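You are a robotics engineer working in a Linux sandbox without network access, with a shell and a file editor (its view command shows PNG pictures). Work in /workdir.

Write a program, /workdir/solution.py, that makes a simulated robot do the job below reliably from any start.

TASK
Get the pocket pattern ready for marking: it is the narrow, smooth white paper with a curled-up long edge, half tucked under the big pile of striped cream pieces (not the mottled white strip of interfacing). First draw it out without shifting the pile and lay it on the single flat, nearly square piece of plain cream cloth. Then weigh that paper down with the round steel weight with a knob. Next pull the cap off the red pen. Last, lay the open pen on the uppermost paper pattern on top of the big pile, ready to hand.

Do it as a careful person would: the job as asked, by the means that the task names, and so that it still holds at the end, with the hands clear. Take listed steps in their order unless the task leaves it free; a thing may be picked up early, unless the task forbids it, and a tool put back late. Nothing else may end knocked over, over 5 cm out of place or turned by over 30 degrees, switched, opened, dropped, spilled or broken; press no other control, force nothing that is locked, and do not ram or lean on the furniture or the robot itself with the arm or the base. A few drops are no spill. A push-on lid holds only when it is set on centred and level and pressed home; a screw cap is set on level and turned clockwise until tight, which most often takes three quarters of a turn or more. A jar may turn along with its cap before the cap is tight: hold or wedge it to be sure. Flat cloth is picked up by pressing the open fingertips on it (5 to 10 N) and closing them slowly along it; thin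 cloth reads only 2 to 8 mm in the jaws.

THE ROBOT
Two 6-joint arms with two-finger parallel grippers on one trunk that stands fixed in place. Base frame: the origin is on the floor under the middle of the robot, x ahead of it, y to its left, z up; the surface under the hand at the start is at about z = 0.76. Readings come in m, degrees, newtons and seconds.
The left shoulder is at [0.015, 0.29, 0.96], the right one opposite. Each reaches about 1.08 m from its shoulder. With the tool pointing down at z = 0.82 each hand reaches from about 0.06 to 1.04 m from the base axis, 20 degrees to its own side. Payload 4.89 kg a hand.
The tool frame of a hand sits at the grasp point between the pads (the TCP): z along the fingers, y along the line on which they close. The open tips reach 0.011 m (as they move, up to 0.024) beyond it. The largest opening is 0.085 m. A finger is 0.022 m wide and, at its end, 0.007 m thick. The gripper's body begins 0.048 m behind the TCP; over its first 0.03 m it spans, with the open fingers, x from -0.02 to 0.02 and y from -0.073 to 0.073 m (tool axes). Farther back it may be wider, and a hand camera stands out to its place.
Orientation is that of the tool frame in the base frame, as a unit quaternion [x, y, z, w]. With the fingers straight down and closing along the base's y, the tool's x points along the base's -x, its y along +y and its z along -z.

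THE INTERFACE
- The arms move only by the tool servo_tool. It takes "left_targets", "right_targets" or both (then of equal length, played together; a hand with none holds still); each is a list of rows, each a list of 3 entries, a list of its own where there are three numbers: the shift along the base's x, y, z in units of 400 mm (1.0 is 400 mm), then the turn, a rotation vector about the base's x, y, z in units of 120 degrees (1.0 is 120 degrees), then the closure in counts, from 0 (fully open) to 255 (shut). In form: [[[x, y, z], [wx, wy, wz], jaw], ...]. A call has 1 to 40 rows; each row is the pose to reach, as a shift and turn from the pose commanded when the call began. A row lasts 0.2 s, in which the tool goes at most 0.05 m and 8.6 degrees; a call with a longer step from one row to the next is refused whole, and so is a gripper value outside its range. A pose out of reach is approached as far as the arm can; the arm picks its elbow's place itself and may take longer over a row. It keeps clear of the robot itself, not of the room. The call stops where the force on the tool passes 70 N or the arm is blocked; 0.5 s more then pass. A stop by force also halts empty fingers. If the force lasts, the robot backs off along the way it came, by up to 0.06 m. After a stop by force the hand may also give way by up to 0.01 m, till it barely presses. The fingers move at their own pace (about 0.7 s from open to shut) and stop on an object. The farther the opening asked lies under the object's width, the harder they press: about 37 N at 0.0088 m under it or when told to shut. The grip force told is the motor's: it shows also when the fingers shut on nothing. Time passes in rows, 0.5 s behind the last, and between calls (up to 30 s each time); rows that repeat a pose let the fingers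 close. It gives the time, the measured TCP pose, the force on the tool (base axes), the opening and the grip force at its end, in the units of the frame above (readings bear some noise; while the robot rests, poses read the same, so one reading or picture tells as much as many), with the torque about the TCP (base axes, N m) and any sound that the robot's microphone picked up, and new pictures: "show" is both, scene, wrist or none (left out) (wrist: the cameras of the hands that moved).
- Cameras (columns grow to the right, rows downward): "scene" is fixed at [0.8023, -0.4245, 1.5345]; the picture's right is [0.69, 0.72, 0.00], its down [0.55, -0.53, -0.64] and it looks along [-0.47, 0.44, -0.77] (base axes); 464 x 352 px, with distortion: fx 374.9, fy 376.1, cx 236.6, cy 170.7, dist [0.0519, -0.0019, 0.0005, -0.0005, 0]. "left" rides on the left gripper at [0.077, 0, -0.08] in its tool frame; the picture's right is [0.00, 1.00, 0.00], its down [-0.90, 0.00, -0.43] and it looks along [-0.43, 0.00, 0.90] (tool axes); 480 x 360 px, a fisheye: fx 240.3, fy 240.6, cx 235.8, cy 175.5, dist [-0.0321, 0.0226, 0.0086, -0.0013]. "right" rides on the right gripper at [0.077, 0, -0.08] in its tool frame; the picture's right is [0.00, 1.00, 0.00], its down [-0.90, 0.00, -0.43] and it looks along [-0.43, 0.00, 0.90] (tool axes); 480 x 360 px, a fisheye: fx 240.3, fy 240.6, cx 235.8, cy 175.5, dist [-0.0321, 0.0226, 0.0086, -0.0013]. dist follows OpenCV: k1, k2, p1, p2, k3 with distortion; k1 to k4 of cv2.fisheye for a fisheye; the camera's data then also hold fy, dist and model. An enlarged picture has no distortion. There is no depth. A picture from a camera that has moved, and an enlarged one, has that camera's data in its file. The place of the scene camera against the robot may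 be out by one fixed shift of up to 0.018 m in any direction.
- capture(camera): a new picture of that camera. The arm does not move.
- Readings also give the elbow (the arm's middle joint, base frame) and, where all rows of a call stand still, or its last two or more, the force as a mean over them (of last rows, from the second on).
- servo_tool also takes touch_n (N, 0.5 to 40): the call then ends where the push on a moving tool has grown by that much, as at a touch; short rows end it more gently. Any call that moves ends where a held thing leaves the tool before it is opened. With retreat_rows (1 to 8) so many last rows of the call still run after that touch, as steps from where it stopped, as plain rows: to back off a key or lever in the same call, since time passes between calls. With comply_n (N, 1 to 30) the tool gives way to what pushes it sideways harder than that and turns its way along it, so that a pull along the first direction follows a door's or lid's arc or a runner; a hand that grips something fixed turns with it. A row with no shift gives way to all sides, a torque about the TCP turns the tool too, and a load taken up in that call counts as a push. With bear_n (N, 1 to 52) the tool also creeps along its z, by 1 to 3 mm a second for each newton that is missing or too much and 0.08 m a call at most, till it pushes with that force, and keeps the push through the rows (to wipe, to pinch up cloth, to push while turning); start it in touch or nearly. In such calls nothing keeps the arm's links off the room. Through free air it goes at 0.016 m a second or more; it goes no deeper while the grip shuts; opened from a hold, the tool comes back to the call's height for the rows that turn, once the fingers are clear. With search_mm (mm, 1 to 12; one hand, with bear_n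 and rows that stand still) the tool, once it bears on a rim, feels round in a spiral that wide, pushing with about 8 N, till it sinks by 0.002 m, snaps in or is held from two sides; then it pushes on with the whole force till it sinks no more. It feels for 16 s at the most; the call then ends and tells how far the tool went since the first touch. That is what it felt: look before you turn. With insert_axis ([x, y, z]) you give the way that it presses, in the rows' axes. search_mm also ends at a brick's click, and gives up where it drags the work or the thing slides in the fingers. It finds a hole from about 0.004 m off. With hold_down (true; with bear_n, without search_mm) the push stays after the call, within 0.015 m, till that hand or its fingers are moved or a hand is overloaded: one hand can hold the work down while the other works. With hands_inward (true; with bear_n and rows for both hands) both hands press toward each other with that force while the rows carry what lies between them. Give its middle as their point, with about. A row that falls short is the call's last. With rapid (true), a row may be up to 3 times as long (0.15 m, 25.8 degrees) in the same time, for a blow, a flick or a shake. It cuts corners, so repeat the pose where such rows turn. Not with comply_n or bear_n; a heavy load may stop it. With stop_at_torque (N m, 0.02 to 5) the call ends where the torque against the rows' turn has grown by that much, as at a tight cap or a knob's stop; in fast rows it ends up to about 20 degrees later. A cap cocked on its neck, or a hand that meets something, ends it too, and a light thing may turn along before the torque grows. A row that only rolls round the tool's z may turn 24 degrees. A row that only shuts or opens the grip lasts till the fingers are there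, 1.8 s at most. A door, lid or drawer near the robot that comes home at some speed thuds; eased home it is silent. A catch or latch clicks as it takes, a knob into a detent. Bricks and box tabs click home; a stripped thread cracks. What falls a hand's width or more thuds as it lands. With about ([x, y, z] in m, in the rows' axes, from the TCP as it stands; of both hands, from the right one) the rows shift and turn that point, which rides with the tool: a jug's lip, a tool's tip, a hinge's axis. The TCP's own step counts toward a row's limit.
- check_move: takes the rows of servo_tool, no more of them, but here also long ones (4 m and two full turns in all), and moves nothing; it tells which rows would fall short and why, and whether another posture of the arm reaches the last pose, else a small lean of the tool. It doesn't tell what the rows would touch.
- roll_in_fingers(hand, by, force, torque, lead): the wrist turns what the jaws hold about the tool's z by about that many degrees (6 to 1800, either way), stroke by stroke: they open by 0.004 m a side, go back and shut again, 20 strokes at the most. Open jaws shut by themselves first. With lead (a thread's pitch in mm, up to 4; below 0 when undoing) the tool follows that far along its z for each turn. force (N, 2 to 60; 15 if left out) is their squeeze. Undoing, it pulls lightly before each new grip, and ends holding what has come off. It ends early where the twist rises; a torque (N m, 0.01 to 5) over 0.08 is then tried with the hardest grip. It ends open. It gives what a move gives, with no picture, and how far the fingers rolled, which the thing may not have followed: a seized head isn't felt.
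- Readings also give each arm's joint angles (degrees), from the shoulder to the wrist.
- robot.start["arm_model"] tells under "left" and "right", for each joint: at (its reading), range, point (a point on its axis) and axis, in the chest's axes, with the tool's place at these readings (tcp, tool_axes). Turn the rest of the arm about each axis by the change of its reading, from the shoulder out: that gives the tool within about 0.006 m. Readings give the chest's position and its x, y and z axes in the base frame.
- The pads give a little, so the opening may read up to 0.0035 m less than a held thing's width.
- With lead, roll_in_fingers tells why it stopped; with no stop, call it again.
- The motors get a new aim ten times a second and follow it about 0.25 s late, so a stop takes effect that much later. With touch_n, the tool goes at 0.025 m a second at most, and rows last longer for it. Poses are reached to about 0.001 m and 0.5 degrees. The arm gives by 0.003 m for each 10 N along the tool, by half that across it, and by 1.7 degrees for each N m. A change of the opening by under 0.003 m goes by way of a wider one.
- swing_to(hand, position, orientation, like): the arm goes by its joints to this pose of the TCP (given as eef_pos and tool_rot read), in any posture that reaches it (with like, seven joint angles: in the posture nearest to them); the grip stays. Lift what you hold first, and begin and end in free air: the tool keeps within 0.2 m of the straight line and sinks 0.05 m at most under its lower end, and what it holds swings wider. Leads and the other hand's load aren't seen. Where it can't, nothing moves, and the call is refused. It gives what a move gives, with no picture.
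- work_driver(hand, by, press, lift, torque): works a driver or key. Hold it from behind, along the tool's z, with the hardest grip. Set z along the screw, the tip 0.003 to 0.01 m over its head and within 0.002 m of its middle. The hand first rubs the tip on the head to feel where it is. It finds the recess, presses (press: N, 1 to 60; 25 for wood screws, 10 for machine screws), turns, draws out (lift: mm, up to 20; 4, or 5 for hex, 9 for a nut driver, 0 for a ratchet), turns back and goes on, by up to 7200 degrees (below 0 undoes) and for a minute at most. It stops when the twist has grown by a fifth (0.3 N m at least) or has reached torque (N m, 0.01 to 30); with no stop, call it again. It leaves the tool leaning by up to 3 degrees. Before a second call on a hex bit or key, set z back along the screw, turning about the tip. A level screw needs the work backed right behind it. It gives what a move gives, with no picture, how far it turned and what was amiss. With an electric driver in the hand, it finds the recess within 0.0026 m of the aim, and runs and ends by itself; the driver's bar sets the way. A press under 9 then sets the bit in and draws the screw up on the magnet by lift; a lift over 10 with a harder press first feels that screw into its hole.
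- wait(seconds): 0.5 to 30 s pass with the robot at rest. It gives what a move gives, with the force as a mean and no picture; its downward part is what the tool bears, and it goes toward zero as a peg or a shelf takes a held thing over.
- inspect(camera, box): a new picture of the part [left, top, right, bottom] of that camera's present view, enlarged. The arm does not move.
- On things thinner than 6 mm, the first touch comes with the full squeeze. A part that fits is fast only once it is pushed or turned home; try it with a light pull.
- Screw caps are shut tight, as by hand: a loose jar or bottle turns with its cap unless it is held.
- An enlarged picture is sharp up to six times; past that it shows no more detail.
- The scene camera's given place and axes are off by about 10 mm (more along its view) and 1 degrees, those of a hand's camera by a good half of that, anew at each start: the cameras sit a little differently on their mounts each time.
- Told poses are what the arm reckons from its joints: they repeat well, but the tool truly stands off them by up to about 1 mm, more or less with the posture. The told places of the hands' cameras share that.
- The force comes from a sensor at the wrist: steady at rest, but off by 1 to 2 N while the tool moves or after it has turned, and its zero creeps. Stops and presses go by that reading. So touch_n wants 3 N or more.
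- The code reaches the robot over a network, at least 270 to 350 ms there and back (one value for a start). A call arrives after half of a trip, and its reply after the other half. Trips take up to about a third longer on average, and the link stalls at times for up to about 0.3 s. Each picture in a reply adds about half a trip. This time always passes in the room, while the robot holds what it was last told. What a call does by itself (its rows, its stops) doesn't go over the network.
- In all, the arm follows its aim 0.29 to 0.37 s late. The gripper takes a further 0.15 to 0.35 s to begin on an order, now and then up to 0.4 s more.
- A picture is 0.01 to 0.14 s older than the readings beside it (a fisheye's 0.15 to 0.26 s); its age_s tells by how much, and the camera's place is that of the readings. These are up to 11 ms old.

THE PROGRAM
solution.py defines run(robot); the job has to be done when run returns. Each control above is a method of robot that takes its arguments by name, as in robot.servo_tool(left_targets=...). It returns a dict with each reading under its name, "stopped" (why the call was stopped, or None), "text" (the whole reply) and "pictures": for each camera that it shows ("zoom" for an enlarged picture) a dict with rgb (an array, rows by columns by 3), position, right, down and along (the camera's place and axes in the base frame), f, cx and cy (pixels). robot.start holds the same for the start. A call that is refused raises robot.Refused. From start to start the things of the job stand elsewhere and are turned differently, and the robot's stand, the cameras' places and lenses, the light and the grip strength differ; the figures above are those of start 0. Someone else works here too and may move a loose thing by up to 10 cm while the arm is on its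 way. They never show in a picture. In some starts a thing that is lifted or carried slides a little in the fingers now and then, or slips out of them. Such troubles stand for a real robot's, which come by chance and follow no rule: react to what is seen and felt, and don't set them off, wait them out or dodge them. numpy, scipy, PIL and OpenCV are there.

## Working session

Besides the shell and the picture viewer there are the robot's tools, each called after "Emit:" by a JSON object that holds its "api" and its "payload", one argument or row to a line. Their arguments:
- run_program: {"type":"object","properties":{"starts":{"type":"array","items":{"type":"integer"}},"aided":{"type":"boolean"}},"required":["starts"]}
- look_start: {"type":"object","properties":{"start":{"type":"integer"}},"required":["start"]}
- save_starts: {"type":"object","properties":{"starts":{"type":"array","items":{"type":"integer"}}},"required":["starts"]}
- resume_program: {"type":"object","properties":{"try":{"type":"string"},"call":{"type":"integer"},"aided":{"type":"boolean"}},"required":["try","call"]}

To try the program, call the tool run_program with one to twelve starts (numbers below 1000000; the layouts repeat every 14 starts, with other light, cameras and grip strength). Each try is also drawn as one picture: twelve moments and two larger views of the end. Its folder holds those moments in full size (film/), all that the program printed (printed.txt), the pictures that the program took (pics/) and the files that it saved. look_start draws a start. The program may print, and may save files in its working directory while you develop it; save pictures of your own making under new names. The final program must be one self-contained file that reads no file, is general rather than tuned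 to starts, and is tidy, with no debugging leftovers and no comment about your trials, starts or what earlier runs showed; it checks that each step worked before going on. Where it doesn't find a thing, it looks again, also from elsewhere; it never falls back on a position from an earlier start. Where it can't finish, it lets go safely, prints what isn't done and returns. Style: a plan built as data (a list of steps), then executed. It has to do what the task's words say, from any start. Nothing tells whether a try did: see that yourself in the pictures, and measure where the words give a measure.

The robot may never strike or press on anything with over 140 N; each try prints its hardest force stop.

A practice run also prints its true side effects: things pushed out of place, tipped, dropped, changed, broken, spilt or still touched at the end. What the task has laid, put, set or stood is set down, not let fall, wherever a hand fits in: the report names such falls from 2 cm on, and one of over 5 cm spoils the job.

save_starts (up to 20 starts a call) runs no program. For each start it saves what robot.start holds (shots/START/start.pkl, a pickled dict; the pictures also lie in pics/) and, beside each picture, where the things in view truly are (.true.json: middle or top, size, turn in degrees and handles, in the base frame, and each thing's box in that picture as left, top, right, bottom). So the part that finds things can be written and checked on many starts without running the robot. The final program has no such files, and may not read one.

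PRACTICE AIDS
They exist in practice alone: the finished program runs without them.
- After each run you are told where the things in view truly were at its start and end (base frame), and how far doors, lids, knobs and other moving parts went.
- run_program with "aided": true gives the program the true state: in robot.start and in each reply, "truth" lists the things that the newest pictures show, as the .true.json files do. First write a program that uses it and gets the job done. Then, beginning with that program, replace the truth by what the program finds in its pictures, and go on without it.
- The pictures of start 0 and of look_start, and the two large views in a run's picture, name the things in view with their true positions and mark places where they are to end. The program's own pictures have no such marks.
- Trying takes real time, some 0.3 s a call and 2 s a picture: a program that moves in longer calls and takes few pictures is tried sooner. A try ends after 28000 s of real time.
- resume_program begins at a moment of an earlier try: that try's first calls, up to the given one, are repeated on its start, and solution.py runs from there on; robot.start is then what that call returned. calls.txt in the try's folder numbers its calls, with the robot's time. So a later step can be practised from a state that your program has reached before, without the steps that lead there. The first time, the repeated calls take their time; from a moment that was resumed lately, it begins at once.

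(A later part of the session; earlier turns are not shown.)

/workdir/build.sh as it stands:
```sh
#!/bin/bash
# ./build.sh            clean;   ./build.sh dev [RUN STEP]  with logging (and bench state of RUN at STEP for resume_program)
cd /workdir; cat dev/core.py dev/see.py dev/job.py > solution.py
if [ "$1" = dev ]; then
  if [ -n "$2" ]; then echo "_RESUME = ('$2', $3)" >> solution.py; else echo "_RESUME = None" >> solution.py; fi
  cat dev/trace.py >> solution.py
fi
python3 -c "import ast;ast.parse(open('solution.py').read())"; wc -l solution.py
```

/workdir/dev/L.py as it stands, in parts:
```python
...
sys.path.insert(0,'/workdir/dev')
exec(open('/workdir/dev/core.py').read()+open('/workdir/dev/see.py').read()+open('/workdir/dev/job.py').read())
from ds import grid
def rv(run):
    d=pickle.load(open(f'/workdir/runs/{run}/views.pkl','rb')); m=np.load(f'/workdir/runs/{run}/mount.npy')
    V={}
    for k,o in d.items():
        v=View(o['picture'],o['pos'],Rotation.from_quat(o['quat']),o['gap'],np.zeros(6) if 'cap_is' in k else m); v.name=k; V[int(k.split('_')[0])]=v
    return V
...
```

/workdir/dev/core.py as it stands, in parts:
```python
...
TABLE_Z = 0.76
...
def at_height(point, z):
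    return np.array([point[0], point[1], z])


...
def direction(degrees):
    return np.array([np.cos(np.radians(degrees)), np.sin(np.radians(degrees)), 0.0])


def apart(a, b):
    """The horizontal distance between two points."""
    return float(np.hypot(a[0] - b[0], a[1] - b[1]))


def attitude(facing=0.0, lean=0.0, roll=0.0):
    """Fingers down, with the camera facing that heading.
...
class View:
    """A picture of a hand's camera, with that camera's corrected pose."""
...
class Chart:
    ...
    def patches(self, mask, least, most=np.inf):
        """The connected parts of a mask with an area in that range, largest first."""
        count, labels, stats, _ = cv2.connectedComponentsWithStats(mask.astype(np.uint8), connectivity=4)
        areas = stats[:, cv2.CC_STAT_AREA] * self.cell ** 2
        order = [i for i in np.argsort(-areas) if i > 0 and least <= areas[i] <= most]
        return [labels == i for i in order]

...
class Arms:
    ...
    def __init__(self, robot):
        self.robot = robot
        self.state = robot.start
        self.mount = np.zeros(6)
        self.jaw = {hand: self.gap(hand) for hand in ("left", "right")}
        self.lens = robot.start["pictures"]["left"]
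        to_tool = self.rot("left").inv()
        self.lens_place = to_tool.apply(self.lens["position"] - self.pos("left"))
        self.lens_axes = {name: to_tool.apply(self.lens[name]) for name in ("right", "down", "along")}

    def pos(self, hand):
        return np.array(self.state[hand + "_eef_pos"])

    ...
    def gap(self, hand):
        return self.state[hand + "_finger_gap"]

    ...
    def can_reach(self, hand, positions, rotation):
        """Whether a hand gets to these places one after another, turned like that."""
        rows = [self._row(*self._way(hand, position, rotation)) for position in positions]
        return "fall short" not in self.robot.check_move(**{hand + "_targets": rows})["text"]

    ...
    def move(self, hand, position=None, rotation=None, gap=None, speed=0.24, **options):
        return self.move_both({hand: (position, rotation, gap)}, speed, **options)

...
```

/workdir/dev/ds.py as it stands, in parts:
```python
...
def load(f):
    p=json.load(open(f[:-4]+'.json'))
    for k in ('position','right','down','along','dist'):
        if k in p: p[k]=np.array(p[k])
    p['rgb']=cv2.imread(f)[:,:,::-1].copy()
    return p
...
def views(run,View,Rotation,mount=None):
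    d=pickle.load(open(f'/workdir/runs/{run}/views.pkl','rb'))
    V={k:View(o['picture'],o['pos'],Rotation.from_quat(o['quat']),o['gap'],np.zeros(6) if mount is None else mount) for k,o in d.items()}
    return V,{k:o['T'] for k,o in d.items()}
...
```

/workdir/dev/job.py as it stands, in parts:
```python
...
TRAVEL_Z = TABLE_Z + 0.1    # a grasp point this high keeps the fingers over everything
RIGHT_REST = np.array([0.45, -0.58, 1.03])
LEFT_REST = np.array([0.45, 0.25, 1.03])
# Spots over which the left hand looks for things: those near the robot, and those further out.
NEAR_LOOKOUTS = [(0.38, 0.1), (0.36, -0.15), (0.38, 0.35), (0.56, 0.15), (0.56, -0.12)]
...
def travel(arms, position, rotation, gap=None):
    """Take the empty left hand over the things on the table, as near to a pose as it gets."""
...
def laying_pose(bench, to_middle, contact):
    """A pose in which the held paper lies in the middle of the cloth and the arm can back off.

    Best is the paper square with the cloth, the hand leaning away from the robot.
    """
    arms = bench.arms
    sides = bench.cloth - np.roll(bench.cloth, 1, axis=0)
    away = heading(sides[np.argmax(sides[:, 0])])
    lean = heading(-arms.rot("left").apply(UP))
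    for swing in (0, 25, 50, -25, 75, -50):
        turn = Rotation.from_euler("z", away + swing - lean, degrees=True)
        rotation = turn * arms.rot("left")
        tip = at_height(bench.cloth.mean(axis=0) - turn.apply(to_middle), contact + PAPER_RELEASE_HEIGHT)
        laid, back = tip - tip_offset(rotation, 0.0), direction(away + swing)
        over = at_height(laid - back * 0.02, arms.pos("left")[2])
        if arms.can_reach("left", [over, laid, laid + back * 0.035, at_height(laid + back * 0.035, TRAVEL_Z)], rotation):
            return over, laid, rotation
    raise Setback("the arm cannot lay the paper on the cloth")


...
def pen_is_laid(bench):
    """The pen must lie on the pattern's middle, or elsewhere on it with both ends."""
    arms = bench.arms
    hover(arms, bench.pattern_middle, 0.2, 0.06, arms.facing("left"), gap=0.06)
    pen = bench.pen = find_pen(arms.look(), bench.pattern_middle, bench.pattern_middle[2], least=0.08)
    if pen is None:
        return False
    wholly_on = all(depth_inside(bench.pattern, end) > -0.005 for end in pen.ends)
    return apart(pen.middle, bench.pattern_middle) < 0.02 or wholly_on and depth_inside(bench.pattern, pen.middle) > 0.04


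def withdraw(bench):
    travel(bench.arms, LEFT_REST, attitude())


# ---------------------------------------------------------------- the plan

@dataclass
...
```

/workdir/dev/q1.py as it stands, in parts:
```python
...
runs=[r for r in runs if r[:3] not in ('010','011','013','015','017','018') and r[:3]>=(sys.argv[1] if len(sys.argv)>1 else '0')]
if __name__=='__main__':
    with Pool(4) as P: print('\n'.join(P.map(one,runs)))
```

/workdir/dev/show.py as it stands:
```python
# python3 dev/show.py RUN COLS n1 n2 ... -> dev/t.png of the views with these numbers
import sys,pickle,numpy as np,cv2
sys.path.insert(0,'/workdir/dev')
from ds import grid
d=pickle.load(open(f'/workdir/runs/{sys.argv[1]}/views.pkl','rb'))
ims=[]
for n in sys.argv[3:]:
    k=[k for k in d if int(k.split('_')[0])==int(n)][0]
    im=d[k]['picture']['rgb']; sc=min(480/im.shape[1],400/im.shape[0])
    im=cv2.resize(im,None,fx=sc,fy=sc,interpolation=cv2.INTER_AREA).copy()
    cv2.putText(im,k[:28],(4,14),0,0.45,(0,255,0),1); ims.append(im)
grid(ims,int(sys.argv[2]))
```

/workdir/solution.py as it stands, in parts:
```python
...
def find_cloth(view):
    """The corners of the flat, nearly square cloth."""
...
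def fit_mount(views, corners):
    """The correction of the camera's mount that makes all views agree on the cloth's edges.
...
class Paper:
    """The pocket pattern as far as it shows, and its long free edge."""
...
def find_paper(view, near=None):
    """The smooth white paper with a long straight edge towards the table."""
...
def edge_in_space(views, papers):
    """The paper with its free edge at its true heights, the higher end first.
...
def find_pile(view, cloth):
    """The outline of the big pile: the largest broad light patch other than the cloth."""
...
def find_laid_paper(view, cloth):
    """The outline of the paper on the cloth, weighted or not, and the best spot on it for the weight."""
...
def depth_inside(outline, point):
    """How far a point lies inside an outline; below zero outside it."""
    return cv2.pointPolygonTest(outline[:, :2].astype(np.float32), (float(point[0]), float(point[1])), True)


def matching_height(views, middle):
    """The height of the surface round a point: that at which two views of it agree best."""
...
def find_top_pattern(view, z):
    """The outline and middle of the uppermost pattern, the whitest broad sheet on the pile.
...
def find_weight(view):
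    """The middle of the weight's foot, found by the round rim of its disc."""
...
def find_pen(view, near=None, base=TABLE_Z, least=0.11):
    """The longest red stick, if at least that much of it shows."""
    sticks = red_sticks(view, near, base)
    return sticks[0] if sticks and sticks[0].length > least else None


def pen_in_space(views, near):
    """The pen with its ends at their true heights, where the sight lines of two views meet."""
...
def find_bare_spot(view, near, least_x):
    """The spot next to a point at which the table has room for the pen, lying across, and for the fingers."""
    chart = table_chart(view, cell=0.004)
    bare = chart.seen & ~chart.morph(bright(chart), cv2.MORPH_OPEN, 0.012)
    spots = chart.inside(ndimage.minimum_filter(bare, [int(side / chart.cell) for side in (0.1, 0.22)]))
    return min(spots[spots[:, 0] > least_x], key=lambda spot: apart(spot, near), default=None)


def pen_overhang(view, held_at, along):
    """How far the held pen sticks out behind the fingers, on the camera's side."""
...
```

View /workdir/runs/024_start233/film.png

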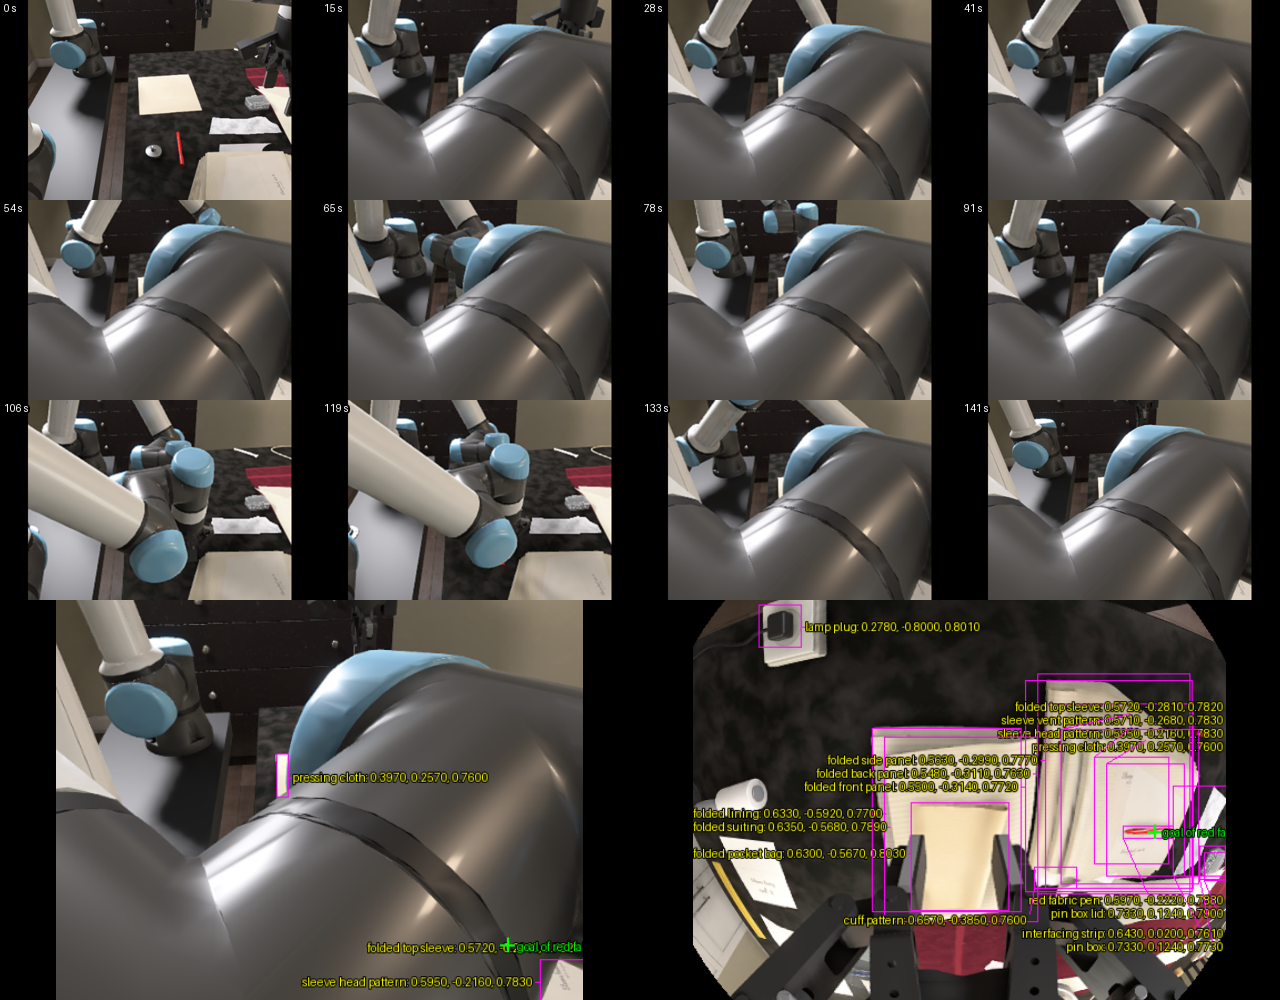

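```bash
cd /workdir && python3 - <<'E'
import pickle,glob
for f in sorted(glob.glob('shots/*/start.pkl'))[:34]:
    d=pickle.load(open(f,'rb')); print(f.split('/')[1], d['left_eef_pos'], d['right_eef_pos'], [round(x,2) for x in d['left_tool_rot']], [round(float(x),2) for x in d['pictures']['scene']['position']])
E
python3 dev/show.py 024_start233 4 13 14 19 21; cp dev/t.png dev/t1.png; grep -n "view" runs/024_start234/log.txt | tail -16 | cut -c1-120
```

```text
0 [0.5503, 0.1076, 0.9868] [0.5603, -0.4376, 0.9898] [0.0, 1.0, 0.0, 0.0] [0.8, -0.42, 1.53]
1 [0.5696, 0.2065, 1.0557] [0.6514, -0.3656, 1.0302] [0.0, 1.0, 0.0, 0.0] [-0.04, 0.58, 1.33]
10 [0.5538, 0.085, 1.0682] [0.5953, -0.3009, 0.9857] [0.0, 1.0, 0.0, 0.0] [1.01, -0.12, 1.43]
100 [0.5555, 0.0717, 1.0531] [0.532, -0.3325, 1.0837] [0.0, 1.0, -0.0, -0.0] [1.25, 0.07, 1.62]
101 [0.6817, 0.2952, 0.9968] [0.5689, -0.299, 0.9985] [-0.0, 1.0, 0.0, 0.0] [1.09, 0.06, 1.38]
102 [0.7112, 0.3151, 1.0254] [0.5673, -0.3283, 0.9909] [-0.0, 1.0, 0.0, 0.0] [1.24, 0.15, 1.81]
103 [0.521, 0.2067, 1.0735] [0.5971, -0.3405, 1.0513] [0.0, 1.0, 0.0, 0.0] [1.0, 0.17, 1.39]
104 [0.6888, 0.2544, 1.0224] [0.6263, -0.2438, 1.0054] [0.0, 1.0, -0.0, -0.0] [1.01, -0.05, 1.46]
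105 [0.5455, 0.1295, 1.0813] [0.5096, -0.3608, 0.9993] [-0.0, 1.0, 0.0, 0.0] [1.09, -0.62, 2.13]
106 [0.5678, 0.1952, 1.0842] [0.6522, -0.3072, 0.9899] [-0.0, 1.0, 0.0, 0.0] [0.79, -0.23, 1.62]
107 [0.6327, 0.2021, 1.021] [0.6768, -0.339, 1.0214] [0.0, 1.0, 0.0, 0.0] [1.32, -0.41, 1.58]
108 [0.6223, 0.1863, 1.034] [0.664, -0.3513, 1.0628] [-0.0, 1.0, 0.0, 0.0] [1.28, -0.36, 1.66]
109 [0.5836, 0.2641, 1.0626] [0.516, -0.2184, 1.0399] [-0.0, 1.0, 0.0, 0.0] [0.89, 0.03, 1.52]
11 [0.5942, 0.2128, 1.0323] [0.5595, -0.3178, 1.0005] [0.0, 1.0, 0.0, 0.0] [0.97, 0.27, 1.86]
110 [0.6193, 0.2589, 0.9849] [0.6513, -0.3087, 1.0536] [-0.0, 1.0, 0.0, 0.0] [1.27, -0.21, 1.68]
111 [0.6646, 0.2831, 1.0612] [0.6498, -0.3112, 1.032] [-0.0, 1.0, 0.0, 0.0] [0.99, -0.32, 1.42]
112 [0.6342, 0.1475, 1.0464] [0.608, -0.3318, 1.012] [-0.0, 1.0, 0.0, 0.0] [0.84, -0.18, 1.56]
113 [0.6529, 0.2149, 1.0111] [0.6364, -0.2359, 1.0214] [0.0, 1.0, 0.0, 0.0] [1.34, 0.01, 1.54]
114 [0.548, 0.1175, 1.0491] [0.621, -0.4445, 0.9934] [0.0, 1.0, 0.0, 0.0] [1.0, -0.43, 1.39]
115 [0.6192, 0.1879, 1.0362] [0.6658, -0.314, 1.0103] [0.0, 1.0, 0.0, 0.0] [0.97, -0.2, 1.49]
116 [0.544, 0.1343, 1.0729] [0.5641, -0.2779, 1.0792] [0.0, 1.0, 0.0, 0.0] [0.92, 0.07, 1.48]
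117 [0.5754, 0.2886, 1.0018] [0.6674, -0.2485, 0.9878] [0.0, 1.0, 0.0, 0.0] [0.88, 0.15, 1.56]
118 [0.5387, 0.1549, 1.0473] [0.6938, -0.3551, 0.9987] [-0.0, 1.0, 0.0, 0.0] [1.11, 0.17, 1.36]
119 [0.582, 0.1371, 1.0861] [0.5717, -0.3502, 1.0314] [0.0, 1.0, 0.0, 0.0] [1.02, -0.24, 1.85]
12 [0.7175, 0.324, 0.9773] [0.6842, -0.3997, 1.0337] [0.0, 1.0, 0.0, 0.0] [0.97, -0.23, 1.6]
13 [0.6038, 0.2516, 1.0323] [0.5656, -0.2423, 1.0395] [0.0, 1.0, 0.0, 0.0] [0.82, -0.19, 1.54]
2 [0.5442, 0.1343, 1.0696] [0.5707, -0.3631, 1.0483] [0.0, 1.0, 0.0, 0.0] [0.95, 0.14, 1.44]
3 [0.5386, 0.1559, 1.0802] [0.6054, -0.286, 1.0376] [0.0, 1.0, 0.0, 0.0] [0.99, 0.12, 1.41]
4 [0.6176, 0.1789, 1.0365] [0.7031, -0.3262, 1.0014] [0.0, 1.0, 0.0, 0.0] [1.23, -0.36, 1.73]
5 [0.5129, 0.2259, 1.0796] [0.6958, -0.2488, 1.0197] [0.0, 1.0, 0.0, 0.0] [0.35, -0.69, 1.38]
6 [0.6367, 0.1845, 1.0454] [0.6565, -0.3021, 1.005] [0.0, 1.0, -0.0, 0.0] [0.94, -0.37, 1.41]
7 [0.6262, 0.1572, 1.0127] [0.5488, -0.2936, 0.9993] [-0.0, 1.0, 0.0, 0.0] [0.87, -0.04, 1.49]
8 [0.5445, 0.1323, 1.0317] [0.5836, -0.4239, 1.041] [0.0, 1.0, 0.0, 0.0] [1.07, -0.0, 1.37]
9 [0.6417, 0.2744, 1.0126] [0.5177, -0.2141, 1.0208] [0.0, 1.0, 0.0, 0.0] [1.04, -0.06, 1.33]
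72:[85.2] view 14_zoom-view_cloth-paper_is_weighted glare=0.05 mean=122
74:[85.2] view 15_zoom-laid_paper-paper_is_weighted glare=0.12 mean=206
75:[85.2] view 16_zoom-laid_paper-paper_is_weighted glare=0.12 mean=208
76:[85.2] view 17_zoom-laid_paper-paper_is_weighted glare=0.12 mean=212
82:[90.5] view 18_look-sight_weight-weigh_down glare=0.16 mean=96
92:[107.9] rise<travel<hover<view_cloth<paper_is_weighted left p=[0.4592, 0.2233, 0.8598] F=[0.3, 0.4, -0.5] gap=0.0439 
93:[109.9] travel<hover<view_cloth<paper_is_weighted left p=[0.4851, 0.2029, 0.9604] F=[0.2, 0.7, -0.3] gap=0.0851 gf=0.
94:[109.9] view 19_zoom-view_cloth-paper_is_weighted glare=0.03 mean=110
96:[109.9] view 20_zoom-laid_paper-paper_is_weighted glare=0.09 mean=205
102:[115.3] view 21_zoom-sight_pen-uncap glare=0.03 mean=65
105:[119.3] view 22_zoom-sight_pen-uncap glare=0.00 mean=62
111:[124.4] view 23_look-take_pen-uncap glare=0.04 mean=71
115:[128.8] view 24_look-held_overhang-uncap glare=0.01 mean=55
125:[146.4] view 25_look-cap_is_off glare=0.00 mean=67
131:[152.7] view 26_look-held_overhang-put_pen-lay_pen glare=0.07 mean=77
139:[164.3] view 27_look-pen_is_laid glare=0.06 mean=126
```

View /workdir/dev/t.png

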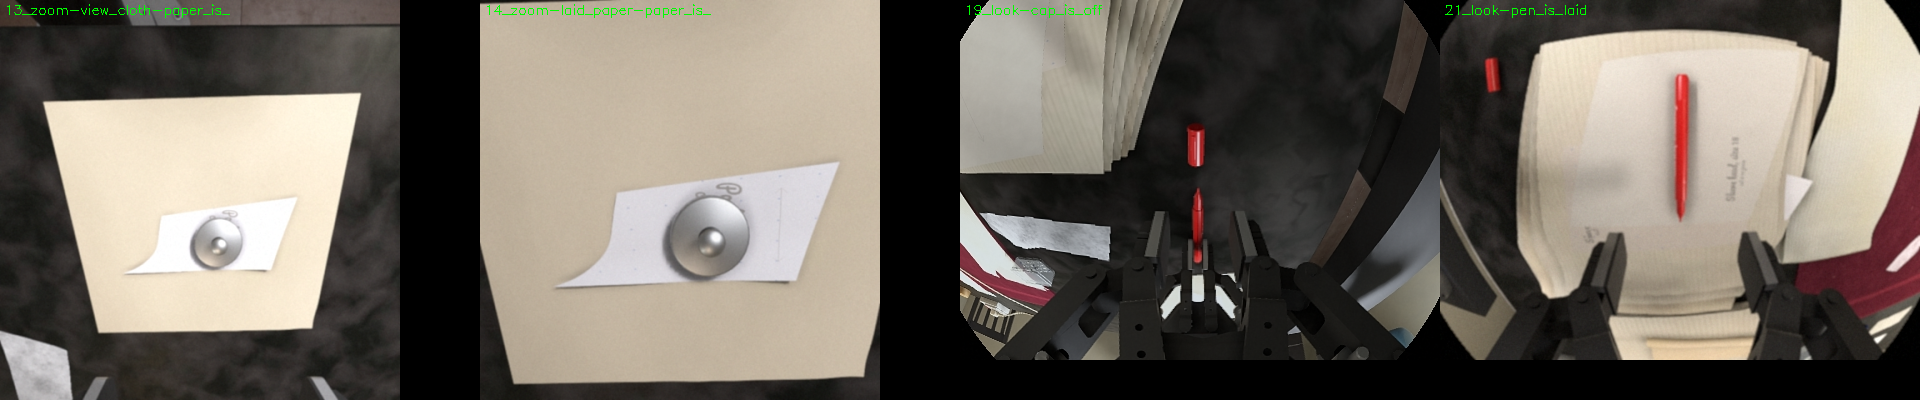

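```bash
cd /workdir && python3 - <<'E'
p='dev/core.py'; s=open(p).read()
s=s.replace('''        self.jaw = {hand: self.gap(hand) for hand in ("left", "right")}
''','''        self.jaw = {hand: self.gap(hand) for hand in ("left", "right")}
        self.home = {hand: self.pos(hand) for hand in ("left", "right")}
''')
s=s.replace("count, labels, stats, _ = cv2","_, labels, stats, _ = cv2")
open(p,'w').write(s)
p='dev/job.py'; s=open(p).read()
s=s.replace('''LEFT_REST = np.array([0.45, 0.25, 1.03])
''','')
s=s.replace('''def withdraw(bench):
    travel(bench.arms, LEFT_REST, attitude())
''','''def withdraw(bench):
    """Take both hands back to where they began."""
    arms = bench.arms
    travel(arms, arms.home["left"], attitude())
    arms.move("right", arms.home["right"], attitude())
''')
s=s.replace('''        if arms.can_reach("left", [over, laid, laid + back * 0.035, at_height(laid + back * 0.035, TRAVEL_Z)], rotation):
''','''        clear = laid + back * 0.035
        if arms.can_reach("left", [over, laid, clear, at_height(clear, TRAVEL_Z)], rotation):
''')
s=s.replace('''    wholly_on = all(depth_inside(bench.pattern, end) > -0.005 for end in pen.ends)
    return apart(pen.middle, bench.pattern_middle) < 0.02 or wholly_on and depth_inside(bench.pattern, pen.middle) > 0.04
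''','''    ends_on = all(depth_inside(bench.pattern, end) > -0.005 for end in pen.ends)
    well_inside = ends_on and depth_inside(bench.pattern, pen.middle) > 0.04
    return well_inside or apart(pen.middle, bench.pattern_middle) < 0.02
''')
open(p,'w').write(s)
E
./build.sh; cat dev/L.py
cat > dev/fuzz.py <<'E'
import sys,pickle,copy,traceback,warnings,numpy as np
sys.path.insert(0,'/workdir')
from solution import *
from multiprocessing import Pool
def load(run):
    d=pickle.load(open(f'/workdir/runs/{run}/views.pkl','rb')); m=np.load(f'/workdir/runs/{run}/mount.npy')
    return [(k,v,m) for k,v in d.items()]
items=load('024_start234')+load('024_start237')
rng=np.random.default_rng(0)
extra=[]
for k,v,m in items[:28:4]:
    for name in ('black','white','noise','red','dim'):
        w=copy.deepcopy(v); r=w['picture']['rgb']
        w['picture']['rgb']={'black':r*0,'white':r*0+255,'noise':rng.integers(0,256,r.shape).astype(np.uint8),'red':(r*0+[220,20,20]).astype(np.uint8),'dim':r//3}[name]
        extra.append((k+name,w,m))
items+=extra
cloth=np.array([[0.57,0.07,0.76],[0.564,0.349,0.76],[0.325,0.345,0.76],[0.33,0.065,0.76]])
def mk(it):
    k,v,m=it; return View(v['picture'],v['pos'],Rotation.from_quat(v['quat']),v['gap'],m)
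def work(i):
    out=[]; v=mk(items[i]); u=mk(items[i-1]); near=at_height(v.tool_pos,TABLE_Z)
    pp=Paper(cloth,near,near+[0.15,0,0])
    fs=dict(cloth=lambda:find_cloth(v),paper=lambda:find_paper(v),paper2=lambda:find_paper(v,near),pile=lambda:find_pile(v,cloth),
      laid=lambda:find_laid_paper(v,cloth),mh=lambda:matching_height([v,u],near),top=lambda:find_top_pattern(v,.78),w=lambda:find_weight(v),
      pen=lambda:find_pen(v),pen2=lambda:find_pen(v,near),pis=lambda:pen_in_space([v,u],near),bare=lambda:find_bare_spot(v,near,.3),
      oh=lambda:pen_overhang(v,near,direction(-90)),fm=lambda:fit_mount([v,u,mk(items[i-2])],cloth),eis=lambda:edge_in_space([v,u],[pp,pp]))
    for n,f in fs.items():
        try:
            with warnings.catch_warnings():
                warnings.simplefilter('ignore'); f()
        except Exception as e: out.append((items[i][0],n,repr(e)[:100],traceback.extract_tb(e.__traceback__)[2][2:4]))
    return out
if __name__=='__main__':
    with Pool(4) as p:
        for o in p.imap(work,range(len(items))):
            for x in o: print(x)
    print(len(items),'views')
E
nproc; time OMP_NUM_THREADS=1 timeout 560 python3 dev/fuzz.py 2>&1 | cut -c1-260 | tail -40
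```

```text
1285 solution.py
# offline access: from L import *  -> all program names, rv(run) = views by number
import sys,pickle,numpy as np
sys.path.insert(0,'/workdir/dev')
exec(open('/workdir/dev/core.py').read()+open('/workdir/dev/see.py').read()+open('/workdir/dev/job.py').read())
from ds import grid
def rv(run):
    d=pickle.load(open(f'/workdir/runs/{run}/views.pkl','rb')); m=np.load(f'/workdir/runs/{run}/mount.npy')
    V={}
    for k,o in d.items():
        v=View(o['picture'],o['pos'],Rotation.from_quat(o['quat']),o['gap'],np.zeros(6) if 'cap_is' in k else m); v.name=k; V[int(k.split('_')[0])]=v
    return V
def wscore(view,near):
    lo,hi=0.0,1.0
    import re
    src=open('/workdir/dev/see.py').read(); src=src[src.index('def find_weight('):src.index('@dataclass\nclass Stick')]
    src=src.replace('    if score[spot] < contrast:','    print("   score",round(float(score[spot]),3),np.round(middle,3),end=" ")\n    if score[spot] < contrast:')
    g=dict(globals()); exec(src,g); r=g['find_weight'](view,near,0.0); print(r if r is None else np.round(r,4))
2
85 views
real	1m19.891s
user	2m27.120s
sys	0m9.350s
```

```bash
cd /workdir && ./build.sh && grep -c "dev only\|_LOG\|pickle\|open(" solution.py; md5sum solution.py
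```

```text
1285 solution.py
0
b045d2505d5a6900eea29a68627cbdb2  solution.py
```

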